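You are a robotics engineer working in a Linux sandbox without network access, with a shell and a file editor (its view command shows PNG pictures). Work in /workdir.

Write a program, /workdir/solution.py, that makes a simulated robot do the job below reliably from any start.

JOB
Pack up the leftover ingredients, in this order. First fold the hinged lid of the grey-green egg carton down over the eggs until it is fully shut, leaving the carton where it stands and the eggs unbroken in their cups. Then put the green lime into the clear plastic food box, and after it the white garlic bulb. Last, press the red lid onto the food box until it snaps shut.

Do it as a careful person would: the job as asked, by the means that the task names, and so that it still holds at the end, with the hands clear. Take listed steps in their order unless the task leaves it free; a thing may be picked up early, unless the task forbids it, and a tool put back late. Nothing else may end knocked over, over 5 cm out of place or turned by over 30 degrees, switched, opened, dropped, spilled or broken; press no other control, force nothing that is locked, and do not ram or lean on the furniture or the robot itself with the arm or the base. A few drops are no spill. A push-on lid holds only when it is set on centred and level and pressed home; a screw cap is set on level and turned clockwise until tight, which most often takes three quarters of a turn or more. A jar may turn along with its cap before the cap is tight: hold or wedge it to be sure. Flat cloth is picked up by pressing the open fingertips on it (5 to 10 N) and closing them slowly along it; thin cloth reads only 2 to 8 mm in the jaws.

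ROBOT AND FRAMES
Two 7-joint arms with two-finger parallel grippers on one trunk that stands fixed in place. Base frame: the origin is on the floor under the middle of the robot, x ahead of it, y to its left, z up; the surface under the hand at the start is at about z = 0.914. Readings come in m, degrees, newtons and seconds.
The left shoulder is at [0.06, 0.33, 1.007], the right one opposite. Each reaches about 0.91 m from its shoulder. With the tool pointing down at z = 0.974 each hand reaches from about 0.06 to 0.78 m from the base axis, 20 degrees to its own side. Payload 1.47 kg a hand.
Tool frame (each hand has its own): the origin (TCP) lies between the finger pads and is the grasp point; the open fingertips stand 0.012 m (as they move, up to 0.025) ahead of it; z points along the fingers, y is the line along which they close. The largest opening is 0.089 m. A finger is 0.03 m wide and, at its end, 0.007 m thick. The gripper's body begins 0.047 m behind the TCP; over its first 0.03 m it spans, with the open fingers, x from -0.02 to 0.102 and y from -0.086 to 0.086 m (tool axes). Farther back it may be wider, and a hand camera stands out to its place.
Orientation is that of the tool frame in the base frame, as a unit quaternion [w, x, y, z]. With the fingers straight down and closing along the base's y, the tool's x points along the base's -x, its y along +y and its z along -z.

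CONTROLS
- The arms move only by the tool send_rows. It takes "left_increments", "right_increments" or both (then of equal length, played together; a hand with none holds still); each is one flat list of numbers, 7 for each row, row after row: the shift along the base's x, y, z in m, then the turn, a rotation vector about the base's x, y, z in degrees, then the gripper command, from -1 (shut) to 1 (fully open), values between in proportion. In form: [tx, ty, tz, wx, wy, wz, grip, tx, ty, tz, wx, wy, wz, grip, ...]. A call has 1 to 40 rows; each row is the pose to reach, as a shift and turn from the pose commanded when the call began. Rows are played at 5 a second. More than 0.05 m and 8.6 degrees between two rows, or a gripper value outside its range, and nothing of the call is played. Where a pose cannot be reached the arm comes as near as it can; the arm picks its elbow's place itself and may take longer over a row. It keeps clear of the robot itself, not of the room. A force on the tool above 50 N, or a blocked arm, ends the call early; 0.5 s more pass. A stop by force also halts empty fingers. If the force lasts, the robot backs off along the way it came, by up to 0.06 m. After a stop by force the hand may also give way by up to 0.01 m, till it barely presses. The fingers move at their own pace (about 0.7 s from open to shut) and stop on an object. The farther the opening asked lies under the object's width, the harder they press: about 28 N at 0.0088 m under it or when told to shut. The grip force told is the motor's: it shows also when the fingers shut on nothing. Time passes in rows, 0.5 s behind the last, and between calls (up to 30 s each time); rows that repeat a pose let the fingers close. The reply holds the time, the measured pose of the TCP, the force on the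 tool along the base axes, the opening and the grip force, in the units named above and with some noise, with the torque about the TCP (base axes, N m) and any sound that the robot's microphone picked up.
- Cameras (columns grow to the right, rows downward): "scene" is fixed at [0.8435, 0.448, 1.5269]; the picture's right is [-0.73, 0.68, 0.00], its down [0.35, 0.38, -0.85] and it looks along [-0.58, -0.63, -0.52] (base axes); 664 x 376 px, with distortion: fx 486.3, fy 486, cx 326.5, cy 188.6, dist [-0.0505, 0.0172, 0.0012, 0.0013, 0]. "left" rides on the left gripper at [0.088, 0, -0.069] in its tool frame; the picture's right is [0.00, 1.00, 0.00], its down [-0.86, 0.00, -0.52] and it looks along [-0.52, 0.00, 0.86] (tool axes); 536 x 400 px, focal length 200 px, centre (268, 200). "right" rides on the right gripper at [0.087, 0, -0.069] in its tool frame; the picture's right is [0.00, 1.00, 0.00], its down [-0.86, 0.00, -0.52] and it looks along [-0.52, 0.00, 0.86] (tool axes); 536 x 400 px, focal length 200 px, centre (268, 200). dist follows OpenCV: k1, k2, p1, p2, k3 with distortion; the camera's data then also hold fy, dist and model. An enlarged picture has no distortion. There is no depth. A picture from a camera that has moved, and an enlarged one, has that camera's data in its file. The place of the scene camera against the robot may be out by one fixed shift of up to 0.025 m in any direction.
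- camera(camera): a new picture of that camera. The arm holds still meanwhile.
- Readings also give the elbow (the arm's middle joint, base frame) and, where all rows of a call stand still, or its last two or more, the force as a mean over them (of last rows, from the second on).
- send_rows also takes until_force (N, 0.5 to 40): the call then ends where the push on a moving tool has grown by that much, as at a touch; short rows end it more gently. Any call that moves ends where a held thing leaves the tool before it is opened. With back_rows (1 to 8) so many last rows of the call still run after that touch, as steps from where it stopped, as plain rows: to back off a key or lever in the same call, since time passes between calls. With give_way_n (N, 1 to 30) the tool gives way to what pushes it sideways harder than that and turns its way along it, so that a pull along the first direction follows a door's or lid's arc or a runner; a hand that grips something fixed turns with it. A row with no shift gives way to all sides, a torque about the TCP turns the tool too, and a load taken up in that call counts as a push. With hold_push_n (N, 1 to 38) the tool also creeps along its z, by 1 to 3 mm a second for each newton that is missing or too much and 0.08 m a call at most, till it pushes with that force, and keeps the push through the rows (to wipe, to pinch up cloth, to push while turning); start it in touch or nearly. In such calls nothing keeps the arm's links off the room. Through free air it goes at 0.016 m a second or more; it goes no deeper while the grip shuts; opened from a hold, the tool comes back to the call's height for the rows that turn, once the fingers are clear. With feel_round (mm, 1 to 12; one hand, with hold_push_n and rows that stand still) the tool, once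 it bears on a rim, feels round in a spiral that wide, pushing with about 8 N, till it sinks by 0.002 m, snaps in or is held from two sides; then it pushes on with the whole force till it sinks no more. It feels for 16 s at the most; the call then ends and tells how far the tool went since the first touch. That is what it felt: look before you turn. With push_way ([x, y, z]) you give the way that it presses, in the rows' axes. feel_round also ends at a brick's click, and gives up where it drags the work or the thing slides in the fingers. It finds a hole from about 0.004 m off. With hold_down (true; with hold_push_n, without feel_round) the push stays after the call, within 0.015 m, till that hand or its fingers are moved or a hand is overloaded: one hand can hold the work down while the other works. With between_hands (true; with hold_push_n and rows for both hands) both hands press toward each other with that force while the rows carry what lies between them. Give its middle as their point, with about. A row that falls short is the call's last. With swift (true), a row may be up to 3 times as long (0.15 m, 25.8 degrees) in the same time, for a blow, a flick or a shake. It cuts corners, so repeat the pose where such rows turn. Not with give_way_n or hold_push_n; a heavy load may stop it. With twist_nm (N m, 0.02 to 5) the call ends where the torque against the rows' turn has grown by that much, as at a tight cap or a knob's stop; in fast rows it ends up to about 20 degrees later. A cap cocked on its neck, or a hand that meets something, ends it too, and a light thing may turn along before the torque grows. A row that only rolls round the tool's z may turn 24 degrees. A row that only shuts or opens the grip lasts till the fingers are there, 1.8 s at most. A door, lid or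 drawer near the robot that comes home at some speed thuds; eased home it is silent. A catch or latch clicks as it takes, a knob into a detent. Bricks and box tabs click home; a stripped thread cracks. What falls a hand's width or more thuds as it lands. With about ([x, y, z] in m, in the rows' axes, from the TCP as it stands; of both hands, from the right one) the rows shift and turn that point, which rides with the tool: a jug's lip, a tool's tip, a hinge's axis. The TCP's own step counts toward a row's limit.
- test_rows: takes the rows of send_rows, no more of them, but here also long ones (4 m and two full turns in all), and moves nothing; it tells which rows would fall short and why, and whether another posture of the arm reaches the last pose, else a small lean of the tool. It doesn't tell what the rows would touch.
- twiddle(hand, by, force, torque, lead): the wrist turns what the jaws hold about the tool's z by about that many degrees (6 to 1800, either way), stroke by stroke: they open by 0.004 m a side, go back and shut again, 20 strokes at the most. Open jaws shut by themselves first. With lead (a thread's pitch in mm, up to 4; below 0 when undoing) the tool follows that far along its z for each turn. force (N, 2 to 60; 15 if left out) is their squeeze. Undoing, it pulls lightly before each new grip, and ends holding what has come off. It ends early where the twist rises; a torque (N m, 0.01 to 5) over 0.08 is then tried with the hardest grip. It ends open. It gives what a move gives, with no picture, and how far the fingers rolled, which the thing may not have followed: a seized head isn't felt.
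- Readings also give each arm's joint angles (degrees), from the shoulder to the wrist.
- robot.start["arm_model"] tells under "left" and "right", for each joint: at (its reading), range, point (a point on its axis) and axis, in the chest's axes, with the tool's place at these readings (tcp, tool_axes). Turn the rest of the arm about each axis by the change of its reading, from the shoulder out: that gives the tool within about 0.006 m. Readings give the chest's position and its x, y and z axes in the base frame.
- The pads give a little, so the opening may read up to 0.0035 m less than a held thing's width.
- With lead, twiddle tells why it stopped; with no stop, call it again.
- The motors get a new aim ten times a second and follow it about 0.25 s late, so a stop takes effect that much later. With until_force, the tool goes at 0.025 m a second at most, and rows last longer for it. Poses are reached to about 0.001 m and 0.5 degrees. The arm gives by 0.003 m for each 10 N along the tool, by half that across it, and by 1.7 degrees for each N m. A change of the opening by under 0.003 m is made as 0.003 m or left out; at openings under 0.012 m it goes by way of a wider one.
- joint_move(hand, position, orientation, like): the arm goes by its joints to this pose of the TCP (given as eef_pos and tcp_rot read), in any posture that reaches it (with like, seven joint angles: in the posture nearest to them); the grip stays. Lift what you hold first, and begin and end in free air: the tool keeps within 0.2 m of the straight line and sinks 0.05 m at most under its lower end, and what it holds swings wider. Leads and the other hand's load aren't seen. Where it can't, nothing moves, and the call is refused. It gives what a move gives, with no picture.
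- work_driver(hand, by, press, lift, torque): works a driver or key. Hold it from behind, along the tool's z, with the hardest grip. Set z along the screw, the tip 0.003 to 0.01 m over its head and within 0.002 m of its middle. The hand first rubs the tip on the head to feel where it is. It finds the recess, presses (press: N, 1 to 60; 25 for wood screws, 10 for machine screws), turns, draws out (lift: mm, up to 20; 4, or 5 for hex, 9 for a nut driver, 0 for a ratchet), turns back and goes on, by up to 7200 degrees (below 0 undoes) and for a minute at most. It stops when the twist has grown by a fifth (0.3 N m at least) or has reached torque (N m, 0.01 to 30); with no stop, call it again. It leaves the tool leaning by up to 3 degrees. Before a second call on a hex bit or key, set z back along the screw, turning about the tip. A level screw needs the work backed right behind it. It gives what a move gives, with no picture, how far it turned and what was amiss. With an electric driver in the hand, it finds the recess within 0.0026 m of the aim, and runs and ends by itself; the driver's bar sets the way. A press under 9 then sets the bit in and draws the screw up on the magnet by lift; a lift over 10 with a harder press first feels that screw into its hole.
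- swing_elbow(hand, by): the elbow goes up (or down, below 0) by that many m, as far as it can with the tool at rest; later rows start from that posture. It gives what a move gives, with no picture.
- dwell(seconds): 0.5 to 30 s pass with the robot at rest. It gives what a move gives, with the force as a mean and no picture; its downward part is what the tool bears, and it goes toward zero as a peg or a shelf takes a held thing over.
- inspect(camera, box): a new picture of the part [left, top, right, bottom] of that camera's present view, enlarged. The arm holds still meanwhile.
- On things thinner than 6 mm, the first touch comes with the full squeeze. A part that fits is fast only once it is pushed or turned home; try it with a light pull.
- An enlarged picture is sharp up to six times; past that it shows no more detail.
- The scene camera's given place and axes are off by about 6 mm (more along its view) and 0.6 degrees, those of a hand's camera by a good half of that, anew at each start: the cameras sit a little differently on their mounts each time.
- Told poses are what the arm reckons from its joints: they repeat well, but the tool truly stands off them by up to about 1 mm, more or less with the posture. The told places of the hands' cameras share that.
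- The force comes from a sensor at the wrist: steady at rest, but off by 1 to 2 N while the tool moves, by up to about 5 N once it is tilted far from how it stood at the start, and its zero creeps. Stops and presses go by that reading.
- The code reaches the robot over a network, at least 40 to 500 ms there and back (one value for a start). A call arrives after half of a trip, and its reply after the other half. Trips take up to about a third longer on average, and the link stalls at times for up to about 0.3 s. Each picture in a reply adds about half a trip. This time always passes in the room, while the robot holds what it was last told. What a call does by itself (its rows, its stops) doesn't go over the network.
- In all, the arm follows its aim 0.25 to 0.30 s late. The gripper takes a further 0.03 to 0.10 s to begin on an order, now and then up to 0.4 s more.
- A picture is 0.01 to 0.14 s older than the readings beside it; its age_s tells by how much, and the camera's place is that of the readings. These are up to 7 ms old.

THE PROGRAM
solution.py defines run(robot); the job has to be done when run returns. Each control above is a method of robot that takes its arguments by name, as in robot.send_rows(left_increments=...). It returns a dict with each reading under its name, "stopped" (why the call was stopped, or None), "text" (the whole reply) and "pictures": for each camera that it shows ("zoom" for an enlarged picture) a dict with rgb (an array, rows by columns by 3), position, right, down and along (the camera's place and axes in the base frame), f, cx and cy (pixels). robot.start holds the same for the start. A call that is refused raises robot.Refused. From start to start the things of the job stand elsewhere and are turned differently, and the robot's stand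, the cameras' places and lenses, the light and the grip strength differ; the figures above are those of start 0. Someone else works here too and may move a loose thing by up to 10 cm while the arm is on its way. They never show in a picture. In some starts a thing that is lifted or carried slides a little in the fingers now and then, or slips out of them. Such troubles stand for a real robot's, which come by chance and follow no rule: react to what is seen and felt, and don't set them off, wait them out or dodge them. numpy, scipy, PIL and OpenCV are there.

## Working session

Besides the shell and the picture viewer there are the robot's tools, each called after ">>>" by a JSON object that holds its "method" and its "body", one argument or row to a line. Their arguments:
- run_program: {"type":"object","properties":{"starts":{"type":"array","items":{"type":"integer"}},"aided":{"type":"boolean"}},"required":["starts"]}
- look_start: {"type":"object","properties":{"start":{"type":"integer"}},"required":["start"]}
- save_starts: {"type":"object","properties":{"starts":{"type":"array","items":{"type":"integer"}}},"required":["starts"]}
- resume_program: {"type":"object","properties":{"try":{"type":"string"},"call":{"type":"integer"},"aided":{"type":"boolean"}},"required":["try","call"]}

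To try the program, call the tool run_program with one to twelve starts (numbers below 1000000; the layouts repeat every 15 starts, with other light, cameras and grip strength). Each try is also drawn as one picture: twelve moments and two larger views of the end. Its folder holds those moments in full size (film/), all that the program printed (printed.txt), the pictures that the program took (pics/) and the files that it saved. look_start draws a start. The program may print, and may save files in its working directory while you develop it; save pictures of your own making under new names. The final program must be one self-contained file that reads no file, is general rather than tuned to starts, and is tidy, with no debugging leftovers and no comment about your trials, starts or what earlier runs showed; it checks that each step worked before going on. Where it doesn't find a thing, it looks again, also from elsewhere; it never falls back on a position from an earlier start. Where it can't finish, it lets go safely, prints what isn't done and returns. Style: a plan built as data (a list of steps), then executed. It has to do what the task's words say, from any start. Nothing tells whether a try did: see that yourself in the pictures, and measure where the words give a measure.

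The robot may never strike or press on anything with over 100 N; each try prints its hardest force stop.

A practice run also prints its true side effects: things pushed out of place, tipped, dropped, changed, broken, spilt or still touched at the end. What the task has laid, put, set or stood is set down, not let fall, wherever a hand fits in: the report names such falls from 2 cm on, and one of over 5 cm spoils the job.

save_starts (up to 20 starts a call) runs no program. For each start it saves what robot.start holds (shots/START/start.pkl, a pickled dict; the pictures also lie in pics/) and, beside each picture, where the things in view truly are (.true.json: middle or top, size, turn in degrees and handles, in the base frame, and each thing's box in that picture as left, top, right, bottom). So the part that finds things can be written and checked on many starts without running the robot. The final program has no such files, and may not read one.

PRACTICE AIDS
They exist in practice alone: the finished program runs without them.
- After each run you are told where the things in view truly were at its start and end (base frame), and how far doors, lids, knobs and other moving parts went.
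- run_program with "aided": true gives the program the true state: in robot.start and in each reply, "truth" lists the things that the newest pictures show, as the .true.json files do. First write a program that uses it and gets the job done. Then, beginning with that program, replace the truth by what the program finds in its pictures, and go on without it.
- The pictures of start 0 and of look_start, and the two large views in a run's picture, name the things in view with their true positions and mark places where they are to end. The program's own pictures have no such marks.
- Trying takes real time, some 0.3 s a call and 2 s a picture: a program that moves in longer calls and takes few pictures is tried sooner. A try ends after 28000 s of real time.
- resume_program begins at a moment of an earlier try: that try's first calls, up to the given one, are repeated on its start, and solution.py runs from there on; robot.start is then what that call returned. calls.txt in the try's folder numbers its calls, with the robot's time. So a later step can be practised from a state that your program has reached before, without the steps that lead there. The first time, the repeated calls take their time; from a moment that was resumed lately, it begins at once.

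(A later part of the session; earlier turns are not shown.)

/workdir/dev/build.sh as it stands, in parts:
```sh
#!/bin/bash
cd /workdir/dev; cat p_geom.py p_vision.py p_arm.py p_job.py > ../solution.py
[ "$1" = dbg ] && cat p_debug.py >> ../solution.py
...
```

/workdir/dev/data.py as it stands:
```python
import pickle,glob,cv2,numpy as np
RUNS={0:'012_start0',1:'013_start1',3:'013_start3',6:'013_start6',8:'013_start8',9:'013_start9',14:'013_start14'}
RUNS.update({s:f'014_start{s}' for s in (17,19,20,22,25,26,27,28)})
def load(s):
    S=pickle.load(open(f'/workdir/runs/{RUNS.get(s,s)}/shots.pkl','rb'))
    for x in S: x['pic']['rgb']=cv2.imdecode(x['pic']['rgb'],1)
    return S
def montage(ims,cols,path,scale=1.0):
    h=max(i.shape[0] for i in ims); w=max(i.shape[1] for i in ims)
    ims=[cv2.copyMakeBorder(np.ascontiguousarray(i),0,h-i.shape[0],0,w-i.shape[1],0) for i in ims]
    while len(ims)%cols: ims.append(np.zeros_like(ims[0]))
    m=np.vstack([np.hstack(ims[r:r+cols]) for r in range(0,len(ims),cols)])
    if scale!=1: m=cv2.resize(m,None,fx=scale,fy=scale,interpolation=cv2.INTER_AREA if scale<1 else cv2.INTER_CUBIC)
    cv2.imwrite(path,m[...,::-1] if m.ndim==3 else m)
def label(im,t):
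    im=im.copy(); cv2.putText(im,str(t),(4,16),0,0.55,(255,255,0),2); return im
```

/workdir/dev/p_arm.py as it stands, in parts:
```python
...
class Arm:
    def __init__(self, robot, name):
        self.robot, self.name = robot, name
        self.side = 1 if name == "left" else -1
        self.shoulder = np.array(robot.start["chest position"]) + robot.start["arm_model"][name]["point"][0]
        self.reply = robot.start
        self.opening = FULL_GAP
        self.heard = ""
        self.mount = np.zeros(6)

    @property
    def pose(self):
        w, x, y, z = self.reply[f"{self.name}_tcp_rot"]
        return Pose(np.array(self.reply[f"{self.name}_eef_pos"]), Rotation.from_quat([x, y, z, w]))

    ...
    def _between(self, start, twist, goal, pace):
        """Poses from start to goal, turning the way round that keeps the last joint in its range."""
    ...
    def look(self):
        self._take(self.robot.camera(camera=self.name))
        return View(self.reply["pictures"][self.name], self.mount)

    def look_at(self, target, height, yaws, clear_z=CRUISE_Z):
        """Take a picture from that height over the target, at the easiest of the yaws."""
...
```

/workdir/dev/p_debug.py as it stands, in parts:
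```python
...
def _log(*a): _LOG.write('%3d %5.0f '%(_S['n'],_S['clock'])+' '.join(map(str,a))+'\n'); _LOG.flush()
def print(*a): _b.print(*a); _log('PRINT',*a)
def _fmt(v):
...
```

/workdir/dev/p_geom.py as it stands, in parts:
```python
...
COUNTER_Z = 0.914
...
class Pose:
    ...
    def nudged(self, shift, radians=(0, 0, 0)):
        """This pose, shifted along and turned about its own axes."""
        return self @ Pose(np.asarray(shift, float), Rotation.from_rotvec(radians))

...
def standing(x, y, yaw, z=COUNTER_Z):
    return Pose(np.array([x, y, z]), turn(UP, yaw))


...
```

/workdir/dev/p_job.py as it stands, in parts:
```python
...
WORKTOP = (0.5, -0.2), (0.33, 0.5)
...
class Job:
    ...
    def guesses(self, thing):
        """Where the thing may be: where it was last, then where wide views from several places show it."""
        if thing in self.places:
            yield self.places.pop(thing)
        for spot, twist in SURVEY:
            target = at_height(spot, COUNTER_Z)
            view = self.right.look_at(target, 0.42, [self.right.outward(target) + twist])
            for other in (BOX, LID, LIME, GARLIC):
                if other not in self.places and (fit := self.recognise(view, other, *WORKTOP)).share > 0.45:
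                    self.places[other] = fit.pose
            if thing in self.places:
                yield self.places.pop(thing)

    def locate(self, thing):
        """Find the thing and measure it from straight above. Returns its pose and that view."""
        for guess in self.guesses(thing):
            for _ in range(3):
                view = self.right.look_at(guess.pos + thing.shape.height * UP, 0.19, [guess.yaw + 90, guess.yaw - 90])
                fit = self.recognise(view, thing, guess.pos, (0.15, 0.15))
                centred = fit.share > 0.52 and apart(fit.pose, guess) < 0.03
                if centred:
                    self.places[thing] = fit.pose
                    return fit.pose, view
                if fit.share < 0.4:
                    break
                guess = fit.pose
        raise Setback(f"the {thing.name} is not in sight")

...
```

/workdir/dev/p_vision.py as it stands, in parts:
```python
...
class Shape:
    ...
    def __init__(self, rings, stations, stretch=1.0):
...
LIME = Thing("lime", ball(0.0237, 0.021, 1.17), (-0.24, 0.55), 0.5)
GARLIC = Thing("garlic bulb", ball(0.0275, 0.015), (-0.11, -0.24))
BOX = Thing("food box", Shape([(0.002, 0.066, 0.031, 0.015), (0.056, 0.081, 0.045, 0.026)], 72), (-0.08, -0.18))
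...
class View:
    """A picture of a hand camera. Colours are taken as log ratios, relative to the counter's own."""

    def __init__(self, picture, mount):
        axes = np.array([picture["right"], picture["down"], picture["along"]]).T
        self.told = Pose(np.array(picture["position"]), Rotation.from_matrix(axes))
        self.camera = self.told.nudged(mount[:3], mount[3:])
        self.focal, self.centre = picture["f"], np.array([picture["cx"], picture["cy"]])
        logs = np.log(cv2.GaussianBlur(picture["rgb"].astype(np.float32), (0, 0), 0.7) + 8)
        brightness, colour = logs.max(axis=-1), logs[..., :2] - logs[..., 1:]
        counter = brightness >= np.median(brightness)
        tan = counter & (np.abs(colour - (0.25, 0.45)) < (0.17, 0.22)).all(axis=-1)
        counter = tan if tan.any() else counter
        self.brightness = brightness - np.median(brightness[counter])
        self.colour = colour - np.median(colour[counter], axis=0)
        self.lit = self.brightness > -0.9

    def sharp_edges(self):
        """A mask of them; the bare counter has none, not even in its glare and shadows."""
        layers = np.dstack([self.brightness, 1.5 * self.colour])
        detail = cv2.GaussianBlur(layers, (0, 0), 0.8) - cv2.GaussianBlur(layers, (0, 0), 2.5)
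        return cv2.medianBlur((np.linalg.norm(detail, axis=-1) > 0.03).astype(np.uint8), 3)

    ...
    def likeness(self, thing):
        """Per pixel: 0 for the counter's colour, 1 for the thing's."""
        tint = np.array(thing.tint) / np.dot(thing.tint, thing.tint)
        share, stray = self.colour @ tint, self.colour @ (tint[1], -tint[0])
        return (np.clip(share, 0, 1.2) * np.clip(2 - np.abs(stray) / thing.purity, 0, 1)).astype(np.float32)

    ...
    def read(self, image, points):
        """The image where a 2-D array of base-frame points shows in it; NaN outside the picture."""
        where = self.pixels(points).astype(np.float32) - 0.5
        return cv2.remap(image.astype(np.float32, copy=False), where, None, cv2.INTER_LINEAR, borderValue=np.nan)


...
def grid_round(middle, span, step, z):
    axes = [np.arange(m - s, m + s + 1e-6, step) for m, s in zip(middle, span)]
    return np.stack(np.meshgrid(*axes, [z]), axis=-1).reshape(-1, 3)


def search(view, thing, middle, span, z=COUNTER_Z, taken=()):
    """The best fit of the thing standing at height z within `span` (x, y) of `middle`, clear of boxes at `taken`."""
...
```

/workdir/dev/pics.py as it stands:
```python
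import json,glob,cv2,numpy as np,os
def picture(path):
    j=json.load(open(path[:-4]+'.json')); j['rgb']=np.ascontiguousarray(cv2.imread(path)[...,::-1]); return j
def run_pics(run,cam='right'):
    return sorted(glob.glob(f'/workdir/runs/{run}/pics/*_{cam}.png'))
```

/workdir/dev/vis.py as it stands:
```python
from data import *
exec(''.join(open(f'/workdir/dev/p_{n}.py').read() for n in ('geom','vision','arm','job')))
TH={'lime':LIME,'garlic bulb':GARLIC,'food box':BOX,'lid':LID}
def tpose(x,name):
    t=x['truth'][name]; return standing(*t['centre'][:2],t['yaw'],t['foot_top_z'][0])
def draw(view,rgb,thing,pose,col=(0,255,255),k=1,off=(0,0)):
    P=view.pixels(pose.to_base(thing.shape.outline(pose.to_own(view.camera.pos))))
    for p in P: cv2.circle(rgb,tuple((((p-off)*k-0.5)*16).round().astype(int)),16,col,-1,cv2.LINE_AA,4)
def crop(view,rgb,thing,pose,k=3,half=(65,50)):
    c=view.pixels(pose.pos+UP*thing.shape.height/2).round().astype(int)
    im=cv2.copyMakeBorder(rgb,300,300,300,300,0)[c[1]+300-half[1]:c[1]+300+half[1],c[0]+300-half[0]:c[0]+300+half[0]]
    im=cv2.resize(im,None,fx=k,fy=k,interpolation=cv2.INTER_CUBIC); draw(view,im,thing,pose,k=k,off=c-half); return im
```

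View /tmp/a.png

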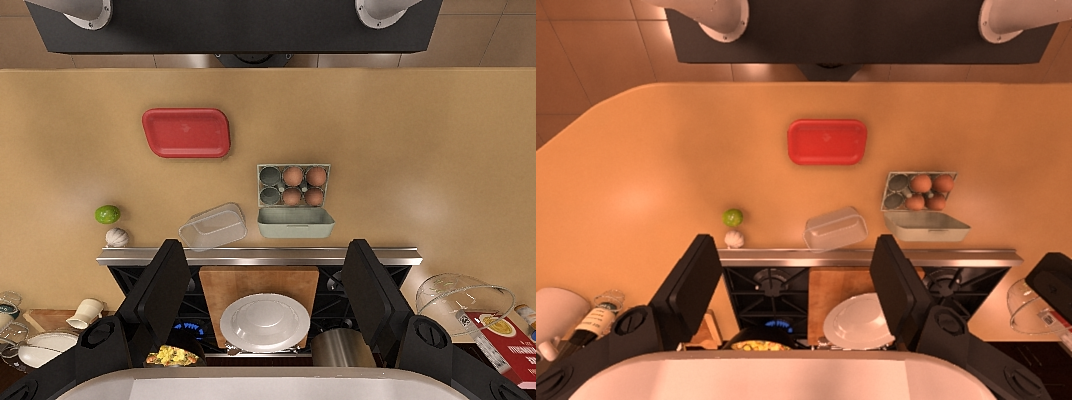

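```bash
cd /workdir; for s in 33 35; do echo == $s; cut -c1-200 runs/016_start$s/log.txt | awk '/choose_grip/{f=1} f' | grep -v "'taken'" | head -50; done
```

```text
== 33
 66   145 choose_grip  -> [(0.6268 -0.1009 0.9140 y2.8 t0.0) (0.0000 -0.0423 0.0381 y-0.0 t0.0)]
 68   148 still_there red lid 0.88 (0.4192 -0.0919 0.9140 y89.6 t0.0) was (0.4190 -0.0927 0.9140 y89.7 t0.0) -> True
 69   150 feel left 0.0007 at (0.4620 -0.0927 0.9579 y89.7 t0.3) -> False
 70   153 feel left 0.0026 at (0.4619 -0.0929 0.9516 y89.7 t0.2) -> True
 71   154 set_jaws 0.000 gap 0.0121 at (0.4619 -0.0929 0.9520 y89.7 t0.4) -> None
 72   157     ! right [0.4613, -0.0933, 1.0375] [39.6, -2.6, -9.0, 108.3, -0.1, 74.3, -59.0] 1.3021 ['stopped in row 9 (right hand): the held thing left the tool; the commanded pose is now the measure
 72   157 PRINT press the red lid onto the food box: the right hand did not get through: stopped in row 9 (right hand): the held thing left the tool; the commanded pose is now the measured one
 75   161       truth lid [0.394, -0.09, 0.922] -74.0 0
 75   161 recognise red lid -> 0.93 (0.3931 -0.0903 0.9140 y105.5 t0.0)
 78   166 recognise food box -> 0.97 (0.6267 -0.1012 0.9140 y2.8 t0.0)
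 78   166 contents  -> {lime:(-0.0470 -0.0011 0.0040 y93.9 t0.0), garlic bulb:(0.0240 0.0000 0.0040 y0.0 t0.0)}
 78   166 choose_grip  -> [(0.6267 -0.1012 0.9140 y2.8 t0.0) (0.0000 -0.0423 0.0381 y-0.0 t0.0)]
 80   169 still_there red lid 0.90 (0.3928 -0.0897 0.9140 y105.2 t0.0) was (0.3931 -0.0903 0.9140 y105.5 t0.0) -> True
 81   171 feel left 0.0001 at (0.4339 -0.0790 0.9580 y105.8 t0.4) -> False
 82   174 feel left 0.0026 at (0.4343 -0.0788 0.9517 y105.2 t0.3) -> True
 83   175 set_jaws 0.000 gap 0.0121 at (0.4345 -0.0788 0.9526 y105.2 t0.1) -> None
 85   178       truth lid [0.393, -0.09, 1.006] -75.0 0
 85   178 grip_shown 0.85 d [ 0.2895  1.5141 -1.1819] rot [ 0.1  0.4 -0.3] -> (0.0000 -0.0423 0.0381 y-0.0 t0.0)
 87   182       truth lid [0.627, -0.086, 1.023] -177.0 18
 87   182 grip_shown 0.83 d [ 0.2405 -0.8547 -2.1448] rot [-1.1  1.   0.1] -> (0.0000 -0.0423 0.0381 y-0.0 t0.0)
 87   182 still_there food box 0.37 (0.6270 -0.1002 0.9140 y2.5 t0.0) was (0.6267 -0.1012 0.9140 y2.8 t0.0) -> True
 90   189 feel left 0.0006 at (0.6295 -0.1535 1.0068 y2.5 t20.0) -> False
 92   195 feel left 0.0057 at (0.6286 -0.1388 1.0047 y2.9 t0.3) -> True
 93   196 set_jaws 0.024 gap 0.0242 at (0.6285 -0.1387 1.0047 y2.9 t0.3) -> None
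 97   202       truth lime [0.58, -0.101, 0.941] 101.0 0
 97   202       truth food box [0.626, -0.096, 0.944] -177.0 0
 97   202       truth garlic bulb [0.659, -0.097, 0.944] -37.0 0
 97   202       truth lid [0.626, -0.096, 0.975] -177.0 0
 97   202 recognise red lid -> 1.00 (0.6259 -0.0964 0.9664 y2.5 t1.3)
 99   204 still_there red lid 0.84 (0.6257 -0.0961 0.9664 y2.3 t1.3) was (0.6259 -0.0964 0.9664 y2.5 t1.3) -> True
100   210 feel left 0.0073 at (0.6262 -0.0968 1.0035 y92.6 t0.1) -> True
101   214 push 12 z 1.0030 F [-1.3, -0.4, 10.6]  -> None
102   217     ! right [0.6267, -0.0964, 1.0018] [18.3, 27.8, 5.9, 74.2, -3.0, 77.3, -68.5] 1.2418 ['heard: snap']
102   217 push 20 z 1.0018 F [-5.4, -2.1, 20.0] heard: snap -> None
107   223       truth lime [0.581, -0.1, 0.941] 102.0 0
107   223       truth food box [0.627, -0.095, 0.944] -177.0 0
107   223       truth garlic bulb [0.659, -0.096, 0.944] -37.0 0
107   223       truth lid [0.627, -0.095, 0.973] -177.0 0
107   223 recognise red lid -> 1.00 (0.6261 -0.0958 0.9653 y2.6 t1.1)
107   223 PRINT All done.
== 35
 65   143 choose_grip  -> [(0.6111 -0.0703 0.9140 y95.6 t0.0) (0.0000 0.0423 0.0381 y-0.0 t0.0)]
 67   148 still_there red lid 0.91 (0.3707 -0.0648 0.9140 y89.7 t0.0) was (0.3707 -0.0651 0.9140 y89.8 t0.0) -> True
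 68   151 feel left 0.0008 at (0.3291 -0.0651 0.9578 y89.9 t0.2) -> False
 69   153 feel left 0.0030 at (0.3288 -0.0653 0.9521 y89.5 t0.2) -> True
 70   155 set_jaws 0.000 gap 0.0120 at (0.3288 -0.0651 0.9524 y89.5 t0.2) -> None
 72   158       truth lid [0.37, -0.065, 1.007] -91.0 0
 72   158 grip_shown 0.85 d [-0.2686 -0.1442 -0.2635] rot [-1.   0.7 -0.9] -> (0.0000 0.0423 0.0381 y-0.0 t0.0)
 74   162       truth lid [0.626, -0.068, 1.024] -85.0 20
 74   162 grip_shown 0.78 d [-0.1207 -0.4274  0.3578] rot [-0.6  0.3 -0.2] -> (0.0000 0.0423 0.0381 y-0.0 t0.0)
 74   162 still_there food box 0.35 (0.6118 -0.0693 0.9140 y95.4 t0.0) was (0.6111 -0.0703 0.9140 y95.6 t0.0) -> True
 75   164     ! right [0.5497, -0.0762, 1.0249] [96.0, 1.7, -66.6, 112.9, -8.7, 48.1, -61.5] 1.2991 ['stopped in row 4 (right hand): the held thing left the tool; the commanded pose is now the measure
 75   164 PRINT press the red lid onto the food box: the right hand did not get through: stopped in row 4 (right hand): the held thing left the tool; the commanded pose is now the measured one
 78   170       truth lime [0.617, -0.114, 0.941] -163.0 0
 78   170       truth garlic bulb [0.61, -0.035, 0.944] 45.0 0
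 78   170       truth lid [0.637, -0.065, 0.978] -86.0 14
 78   170 recognise red lid -> 0.00 None
 81   176 recognise red lid -> 0.94 (0.6362 -0.0689 0.9689 y93.1 t11.6)
 83   182 recognise red lid -> 0.98 (0.6363 -0.0675 0.9698 y93.4 t14.0)
 83   182 choose_grip  -> [(0.6111 -0.0703 0.9140 y95.6 t0.0) (-0.0350 0.0423 0.0381 y-0.0 t0.0)]
 86   188 still_there red lid 0.74 (0.6358 -0.0662 0.9699 y93.3 t14.0) was (0.6363 -0.0675 0.9698 y93.4 t14.0) -> True
 87   191 feel left 0.0016 at (0.6095 -0.1038 1.0231 y93.3 t14.0) -> False
 88   194 feel left 0.0024 at (0.6065 -0.1030 1.0167 y93.4 t13.9) -> True
 89   196 set_jaws 0.000 gap 0.0120 at (0.6066 -0.1028 1.0172 y93.5 t13.8) -> None
 94   202       truth lid [0.636, -0.067, 1.016] -87.0 14
 94   202 grip_shown 0.71 d [-1.99   -0.4185 -0.525 ] rot [ 0.7 -0.8 -0.2] -> (-0.0350 0.0423 0.0381 y-0.0 t0.0)
 96   204       truth lid [0.626, -0.069, 1.024] -84.0 19
 96   204 grip_shown 0.70 d [-1.2031 -0.9278 -0.066 ] rot [-0.7  0.5 -0.2] -> (-0.0350 0.0423 0.0381 y-0.0 t0.0)
 96   204 still_there food box 0.40 (0.6122 -0.0699 0.9140 y95.4 t0.0) was (0.6111 -0.0703 0.9140 y95.6 t0.0) -> True
 99   213 feel left 0.0007 at (0.5633 -0.1107 1.0072 y95.3 t20.0) -> False
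101   219 feel left 0.0074 at (0.5767 -0.1086 1.0050 y95.5 t0.1) -> True
102   220 set_jaws 0.024 gap 0.0240 at (0.5767 -0.1086 1.0050 y95.5 t0.1) -> None
106   227       truth lime [0.621, -0.115, 0.941] -162.0 0
106   227       truth food box [0.615, -0.069, 0.944] -85.0 0
106   227       truth garlic bulb [0.615, -0.036, 0.944] 45.0 0
106   227       truth lid [0.615, -0.069, 0.975] -85.0 0
106   227 recognise red lid -> 0.97 (0.6160 -0.0714 0.9659 y95.2 t0.4)
108   230 still_there red lid 0.85 (0.6159 -0.0710 0.9659 y95.4 t0.4) was (0.6160 -0.0714 0.9659 y95.2 t0.4) -> True
109   236 feel left 0.0073 at (0.6161 -0.0715 1.0036 y5.3 t0.3) -> True
110   240 push 12 z 1.0033 F [-1.6, -0.4, 12.2]  -> None
111   244 push 20 z 1.0030 F [-3.6, -1.2, 19.7]  -> None
112   247     ! right [0.6176, -0.0709, 1.0019] [42.7, 30.3, -25.8, 73.1, 13.3, 78.6, 12.2] 1.2361 ['heard: snap']
112   247 push 28 z 1.0019 F [-5.6, -2.1, 27.5] heard: snap -> None
118   256       truth lime [0.621, -0.115, 0.941] -161.0 0
118   256       truth food box [0.615, -0.07, 0.944] -85.0 0
118   256       truth lid [0.615, -0.07, 0.973] -85.0 0
118   256 recognise red lid -> 0.97 (0.6154 -0.0717 0.9646 y95.3 t0.5)
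118   256 PRINT All done.
```

View /workdir/runs/016_start35/film.png

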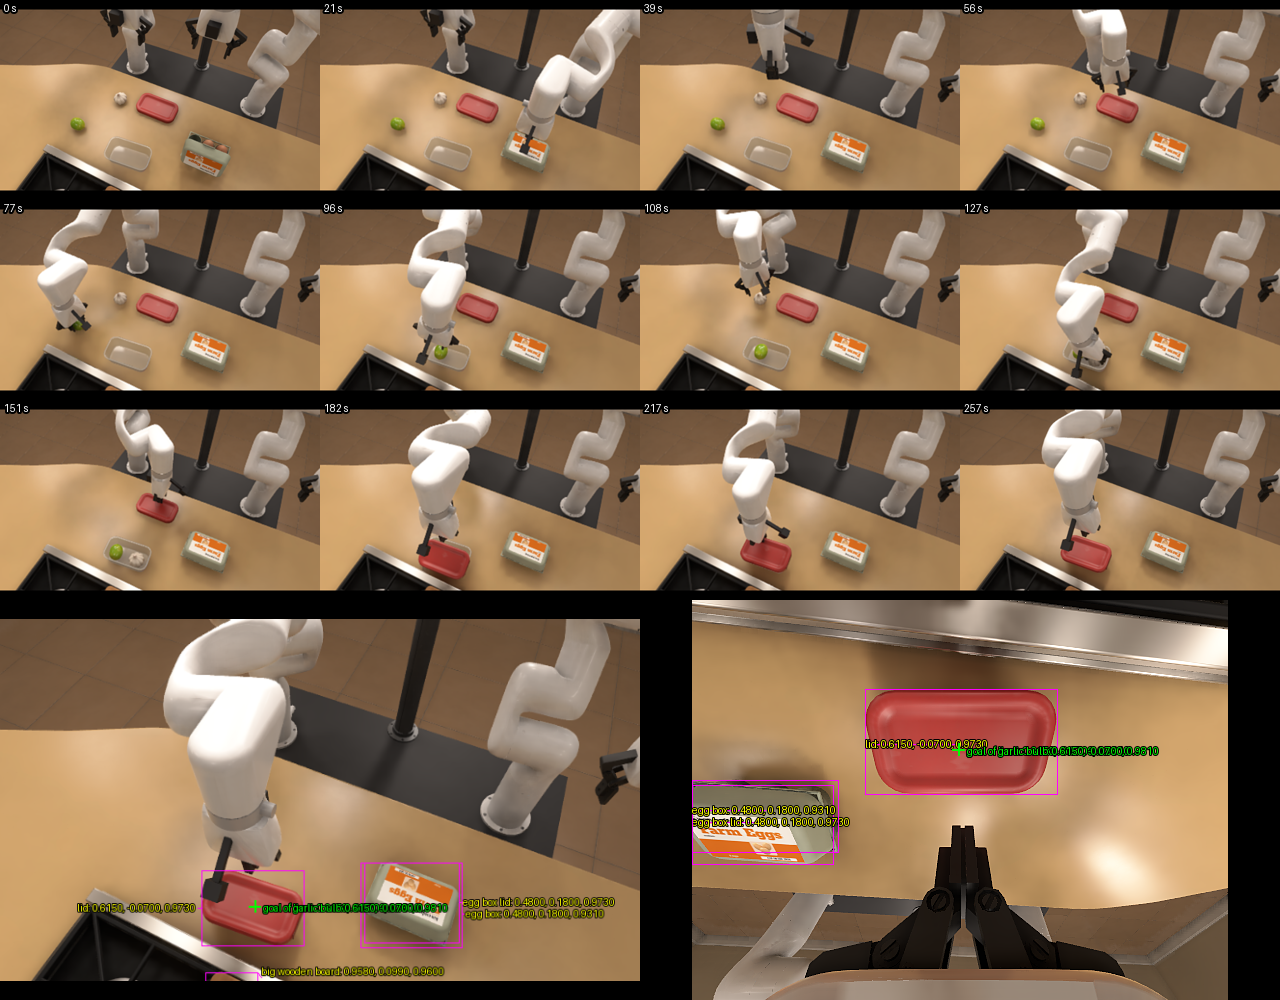

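```bash
cd /workdir; python3 - <<'E'
import glob,re,numpy as np
for f in sorted(glob.glob('runs/01[56]*/log.txt')):
    last={}; out=[]
    for l in open(f):
        m=re.search(r'(\d+) +(\d+) +truth (.*?) \[(.*?)\] (\S+) (\S+)',l)
        if m:
            p=np.array(eval('['+m[4]+']')); n=m[3]
            if n in last and np.linalg.norm(p-last[n])>0.012 and abs(p[2]-last[n][2])<0.003 and p[2]<0.95: out.append((m[1],n,last[n],p))
            last[n]=p
    print(f,out)
E
```

```text
runs/015_start19/log.txt [('60', 'lime', array([0.496, 0.   , 0.942]), array([0.481, 0.005, 0.941]))]
runs/015_start22/log.txt []
runs/015_start28/log.txt []
runs/015_start8/log.txt []
runs/016_start30/log.txt []
runs/016_start31/log.txt []
runs/016_start32/log.txt [('60', 'lime', array([ 0.578, -0.134,  0.941]), array([ 0.561, -0.143,  0.942]))]
runs/016_start33/log.txt [('61', 'lime', array([ 0.597, -0.099,  0.941]), array([ 0.581, -0.106,  0.941])), ('75', 'lid', array([ 0.42 , -0.092,  0.922]), array([ 0.394, -0.09 ,  0.922]))]
runs/016_start34/log.txt [('60', 'lime', array([ 0.498, -0.002,  0.942]), array([0.487, 0.004, 0.941]))]
runs/016_start35/log.txt [('60', 'lime', array([ 0.608, -0.098,  0.941]), array([ 0.617, -0.114,  0.941]))]
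runs/016_start36/log.txt [('60', 'lime', array([ 0.583, -0.226,  0.941]), array([ 0.579, -0.242,  0.941]))]
runs/016_start39/log.txt []
runs/016_start40/log.txt []
runs/016_start41/log.txt []
runs/016_start42/log.txt []
runs/016_start44/log.txt []
```

```bash
cd /workdir/dev; python3 - <<'E'
import re
s=open('p_vision.py').read()
old=s[s.index('    def __init__(self, picture, mount):'):s.index('    def sharp_edges(self):')]
new='''    def __init__(self, picture, mount, tan=None):
        """`tan` is the counter's colour to this camera; a wide view of the worktop can do without."""
        axes = np.array([picture["right"], picture["down"], picture["along"]]).T
        self.told = Pose(np.array(picture["position"]), Rotation.from_matrix(axes))
        self.camera = self.told.nudged(mount[:3], mount[3:])
        self.focal, self.centre = picture["f"], np.array([picture["cx"], picture["cy"]])
        logs = np.log(cv2.GaussianBlur(picture["rgb"].astype(np.float32), (0, 0), 0.7) + 8)
        brightness, colour = logs.max(axis=-1), logs[..., :2] - logs[..., 1:]
        if tan is None:
            worktop = grid_round((0.42, -0.1), (0.16, 0.45), 0.01, COUNTER_Z)
            tan = np.nanmedian(self.read(colour, worktop[None])[0], axis=0)
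        bright = brightness >= np.median(brightness)
        counter = bright & (np.abs(colour - tan) < 0.14).all(axis=-1)
        counter = counter if counter.any() else bright
        self.tan = np.median(colour[counter], axis=0)
        self.brightness, self.colour = brightness - np.median(brightness[counter]), colour - self.tan
        self.lit = self.brightness > -0.9

'''
s=s.replace(old,new)
s=s.replace("cv2.INTER_LINEAR, borderValue=np.nan)","cv2.INTER_LINEAR,\n                         borderValue=[np.nan] * 4)")
open('p_vision.py','w').write(s)
s=open('p_arm.py').read()
s=s.replace("        self.mount = np.zeros(6)\n","        self.mount = np.zeros(6)\n        self.tan = View(robot.start[\"pictures\"][name], self.mount).tan\n")
s=s.replace("self.mount)\n\n    def look_at","self.mount, self.tan)\n\n    def look_at")
open('p_arm.py','w').write(s)
E
grep -n "tan\b" p_arm.py; cat > t15.py <<'E'
from vis import *
from pics import *
import time
for run in ('016_start30','016_start31','015_start22','016_start44'):
    fs=run_pics(run,'right'); tan=View(picture(fs[0]),np.zeros(6)).tan
    v=View(picture(fs[1]),np.zeros(6),tan)
    print(run,tan,v.tan)
    for th in (BOX,LIME,GARLIC):
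        t=time.time(); f=search(v,th,*WORKTOP); print('  ',th.name,'%.2f'%f.share,f.pose.pos,'%.1f'%f.pose.yaw,'%.2fs'%(time.time()-t))
E
python3 t15.py
```

```text
25:        self.tan = View(robot.start["pictures"][name], self.mount).tan
129:        return View(self.reply["pictures"][self.name], self.mount, self.tan)
016_start30 [0.511158   0.52477217] [0.5078225 0.5183511]
   food box 0.96 [ 0.53720921 -0.06041803  0.914     ] 112.4 0.27s
   lime 0.99 [ 0.50710242 -0.32688122  0.914     ] 113.1 0.06s
   garlic bulb 0.78 [ 0.59028033 -0.34179101  0.914     ] 0.2 0.07s
016_start31 [0.25345945 0.35181952] [0.2529471  0.35385823]
   food box 0.48 [ 0.70181985 -0.09186868  0.914     ] 94.4 0.28s
   lime 0.98 [ 0.59104596 -0.42065963  0.914     ] -26.0 0.06s
   garlic bulb 0.95 [ 0.5850395  -0.05727813  0.914     ] 89.9 0.06s
015_start22 [0.23992062 0.38609886] [0.23875093 0.3848939 ]
   food box 0.49 [ 0.6236405  -0.13710528  0.914     ] 25.5 0.27s
   lime 0.76 [ 0.4071424  -0.38129469  0.914     ] 54.9 0.06s
   garlic bulb 0.88 [ 0.55175722 -0.33722081  0.914     ] 45.0 0.06s
016_start44 [0.2122941  0.33622575] [0.21154642 0.33636904]
   food box 0.54 [ 0.62024355 -0.28775297  0.914     ] 111.0 0.28s
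   lime 0.95 [ 0.45841906 -0.41244521  0.914     ] 85.3 0.06s
   garlic bulb 0.94 [ 0.55272948 -0.47483112  0.914     ] 0.1 0.07s
```

```bash
cd /workdir/dev; cat > t16.py <<'E'
from vis import *
from pics import *
import re,sys
def shots(run,key):
    """pictures (in order) matched to log lines"""
    fs=run_pics(run,'right')[1:]; k=-1; out=[]; mount=np.zeros(6)
    tan=View(picture(run_pics(run,'right')[0]),np.zeros(6)).tan
    for l in open(f'/workdir/runs/{run}/log.txt'):
        if "! right" in l and "'taken'" in l: k+=1
        if 'calibrate  ->' in l: mount=np.array([float(x) for x in re.search(r'\[\[(.*?)\]',l)[1].split()])
        if key in l:
            p=picture(fs[k]); out.append((View(p,mount,tan),p['rgb'],l))
    return out
def pose_of(l,i=-1):
    m=re.findall(r'\((\S+) (\S+) (\S+) y(\S+) t',l)[i]; return standing(float(m[0]),float(m[1]),float(m[3]),float(m[2]))
if __name__=='__main__':
    ims=[]
    for run in ('016_start31','015_start22','016_start32','016_start44'):
        for v,rgb,l in shots(run,'recognise food box')[:2]:
            P=pose_of(l); lk=np.dstack([(v.likeness(BOX)*200).astype(np.uint8)]*3)
            ims+=[label(crop(v,rgb,BOX,P,k=2,half=(80,70)),l.split()[6]),crop(v,lk,BOX,P,k=2,half=(80,70))]
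    montage(ims,4,'/tmp/a.png')
E
python3 t16.py
```

```text
(no output)
```

View /tmp/a.png

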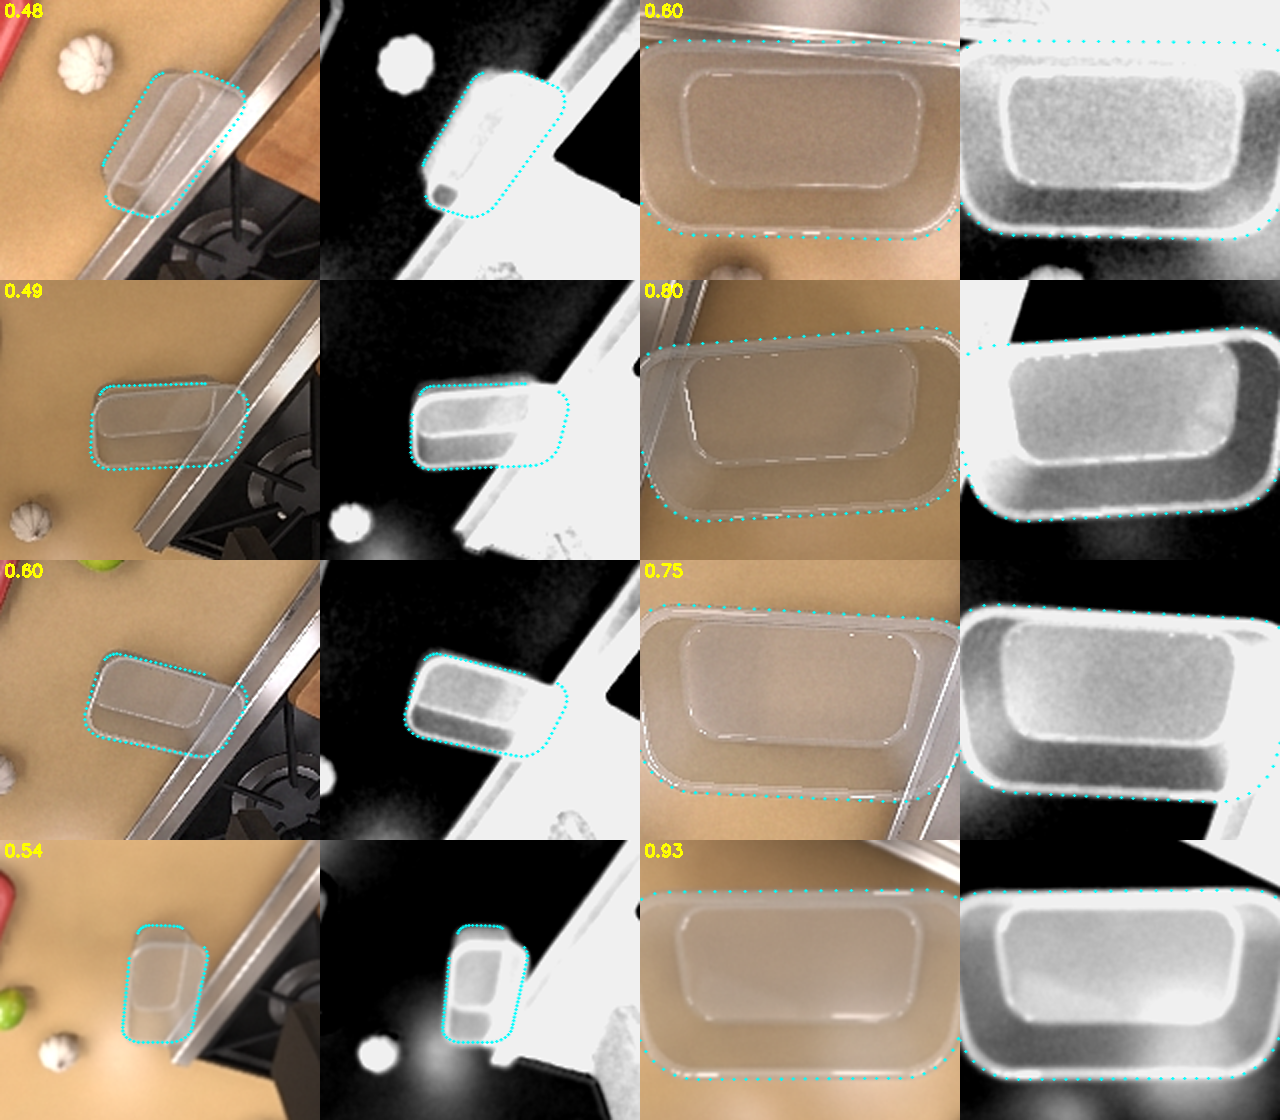

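```bash
cd /workdir/dev; cat > t17.py <<'E'
from t16 import *
import collections
def truths(run):
    T={}
    for l in open(f'/workdir/runs/{run}/log.txt'):
        m=re.search(r'truth (.*?) \[(.*?)\] (\S+) (\S+)',l)
        if m and m[1] not in T: p=eval('['+m[2]+']'); T[m[1]]=standing(p[0],p[1],float(m[3]))
    return T
if __name__=='__main__':
  for run in sorted(r for r in os.listdir('../runs') if r[:3] in('015','016')):
    T=truths(run); S=shots(run,'recognise food box'); out=[]
    for v,rgb,l in S[:(8 if run.endswith('30') else 2)]:
        wide=v.camera.pos[2]>1.28
        reg=WORKTOP if wide else (v.camera.pos,(0.2,0.2))
        f=search(v,BOX,*reg,taken=[T['food box'],T['food box'].nudged([0,0.02,0]),T['food box'].nudged([0,-0.02,0])])
        g=search(v,GARLIC,*reg,taken=[T['food box'],T['egg box'],T['garlic bulb']])
        out.append('%s B %.2f %s G %.2f %s'%('W' if wide else 'c',f.share,f.pose.pos[:2].round(2) if f.pose else '',g.share,g.pose.pos[:2].round(2) if g.pose else ''))
    print(run,T['food box'].pos[:2],T['egg box'].pos[:2],' | '.join(out))
E
python3 t17.py
```

```text
015_start19 [0.532 0.002] [0.43 0.18] W B 0.38 [ 0.66 -0.23] G 0.47 [ 0.65 -0.33] | c B 0.30 [ 0.67 -0.08] G 0.34 [0.66 0.08]
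015_start22 [ 0.62  -0.135] [0.48 0.23] W B 0.42 [ 0.21 -0.21] G 0.48 [ 0.71 -0.29] | c B 0.29 [ 0.73 -0.02] G 0.25 [ 0.73 -0.04]
015_start28 [ 0.527 -0.141] [0.48 0.13] W B 0.43 [ 0.21 -0.22] G 0.46 [ 0.71 -0.39] | c B 0.30 [ 0.38 -0.14] G 0.19 [ 0.41 -0.18]
015_start8 [0.523 0.036] [0.48 0.23] W B 0.41 [ 0.71 -0.2 ] G 0.46 [0.71 0.03] | c B 0.43 [0.46 0.2 ] G 0.46 [0.38 0.05]
016_start30 [ 0.541 -0.059] [0.43 0.13] W B 0.38 [ 0.67 -0.3 ] G 0.38 [0.66 0.13] | W B 0.37 [ 0.67 -0.28] G 0.37 [0.66 0.06] | W B 0.38 [ 0.18 -0.29] G 0.48 [ 0.66 -0.39] | W B 0.49 [0.43 0.14] G 0.42 [0.67 0.07] | c B 0.31 [ 0.04 -0.37] G 0.24 [ 0.18 -0.33] | W B 0.44 [0.42 0.12] G 0.40 [0.67 0.14] | W B 0.39 [ 0.19 -0.41] G 0.23 [ 0.19 -0.39] | W B 0.37 [ 0.67 -0.3 ] G 0.39 [0.67 0.11]
016_start31 [ 0.701 -0.092] [0.53 0.18] W B 0.43 [ 0.21 -0.22] G 0.52 [ 0.77 -0.34] | c B 0.31 [ 0.57 -0.09] G 0.25 [ 0.77 -0.29]
016_start32 [ 0.61  -0.132] [0.48 0.18] W B 0.42 [ 0.21 -0.21] G 0.47 [ 0.71 -0.34] | c B 0.31 [ 0.72 -0.25] G 0.31 [ 0.72 -0.04]
016_start33 [ 0.629 -0.1  ] [0.53 0.13] W B 0.42 [ 0.21 -0.21] G 0.52 [ 0.76 -0.39] | c B 0.32 [ 0.77 -0.07] G 0.33 [ 0.76 -0.06]
016_start34 [0.532 0.002] [0.43 0.18] W B 0.38 [ 0.67 -0.23] G 0.46 [ 0.66 -0.34] | c B 0.30 [ 0.67 -0.03] G 0.32 [0.66 0.03]
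016_start35 [ 0.61  -0.065] [0.48 0.18] W B 0.43 [ 0.21 -0.21] G 0.48 [ 0.72 -0.35] | c B 0.26 [0.51 0.14] G 0.18 [0.72 0.03]
016_start36 [ 0.61  -0.205] [0.53 0.13] W B 0.42 [ 0.21 -0.21] G 0.38 [ 0.29 -0.24] | c B 0.29 [ 0.78 -0.1 ] G 0.33 [ 0.77 -0.09]
016_start39 [ 0.388 -0.051] [0.43 0.13] W B 0.37 [ 0.68 -0.31] G 0.44 [ 0.67 -0.39] | c B 0.34 [ 0.23 -0.14] G 0.22 [ 0.25 -0.03]
016_start40 [ 0.6   -0.102] [0.48 0.23] W B 0.41 [ 0.21 -0.21] G 0.39 [0.72 0.17] | c B 0.30 [ 0.72 -0.24] G 0.30 [ 0.72 -0.25]
016_start41 [ 0.548 -0.133] [0.43 0.23] W B 0.36 [ 0.17 -0.22] G 0.43 [ 0.67 -0.3 ] | c B 0.28 [ 0.67 -0.25] G 0.37 [ 0.67 -0.29]
016_start42 [ 0.594 -0.068] [0.53 0.18] W B 0.43 [ 0.22 -0.21] G 0.49 [ 0.77 -0.34] | c B 0.39 [ 0.77 -0.22] G 0.34 [ 0.76 -0.03]
016_start44 [ 0.621 -0.287] [0.48 0.13] W B 0.43 [ 0.21 -0.21] G 0.37 [0.72 0.08] | c B 0.36 [ 0.73 -0.3 ] G 0.37 [ 0.72 -0.39]
```

```bash
cd /workdir/dev; sed -i 's/\*WORKTOP)).share > 0.45:/*WORKTOP)).share > 0.4:/; s/centred = fit.share > 0.52 and/centred = fit.share > 0.5 and/' p_job.py; cat > p_fault.py <<'E'

# ---- dev fault injection
_F={'rng':None,'todo':{},'k':0,'thing':None}
_move0=Arm.move
def _move(self,*goals,**kw):
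    if self.name=='right':
        if _F['rng'] is None:
            _F['rng']=r=np.random.default_rng(int(abs(self.robot.start['right_eef_pos'][0]*1e4+self.robot.start['left_eef_pos'][1]*1e7))+SEED)
            _F['todo']={n:(int(r.choice([1,2,2,2,3])),r.uniform(0.3,1)) for n in FAULTS}; _log('FAULTS',_F['todo'])
        if not self.holding: _F['k']=0
        else:
            _F['k']+=1; t=_F['thing']
            if t in _F['todo'] and _F['todo'][t][0]==_F['k']:
                k,s=_F['todo'].pop(t); s=s if k<3 else s/3
                P=self._between(self.pose,self.side*self.reply['right_joint angles'][6],goals[0],kw.get('pace',0.04))
                _move0(self,P[min(len(P)-1,int(s*len(P)))],pace=kw.get('pace',0.04))
                _move0(self,self.pose,opening=self.gap+0.008); _log('DROP',t,k,s,_fmt(self.pose))
                _move0(self,self.pose,self.pose,opening=0)
                return 'the held thing left the tool'
    return _move0(self,*goals,**kw)
Arm.move=_move
def _mark(name,get):
    f=getattr(Job,name)
    def g(self,*a):
        _F['thing']=get(a); return f(self,*a)
    setattr(Job,name,g)
_mark('pick_fruit',lambda a:a[0].name); _mark('pinch_lid',lambda a:'lid')
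E
cat > build.sh <<'E'
#!/bin/bash
cd /workdir/dev; cat p_geom.py p_vision.py p_arm.py p_job.py > ../solution.py
[ -n "$1" ] && cat p_debug.py >> ../solution.py
[ "$1" = fault ] && { echo "SEED=$2; FAULTS=$3" >> ../solution.py; cat p_fault.py >> ../solution.py; }
python3 -c "import ast;ast.parse(open('/workdir/solution.py').read())" && wc -l ../solution.py
E
./build.sh fault 1 "['lime','garlic bulb','lid']"
```

```text
1010 ../solution.py
```

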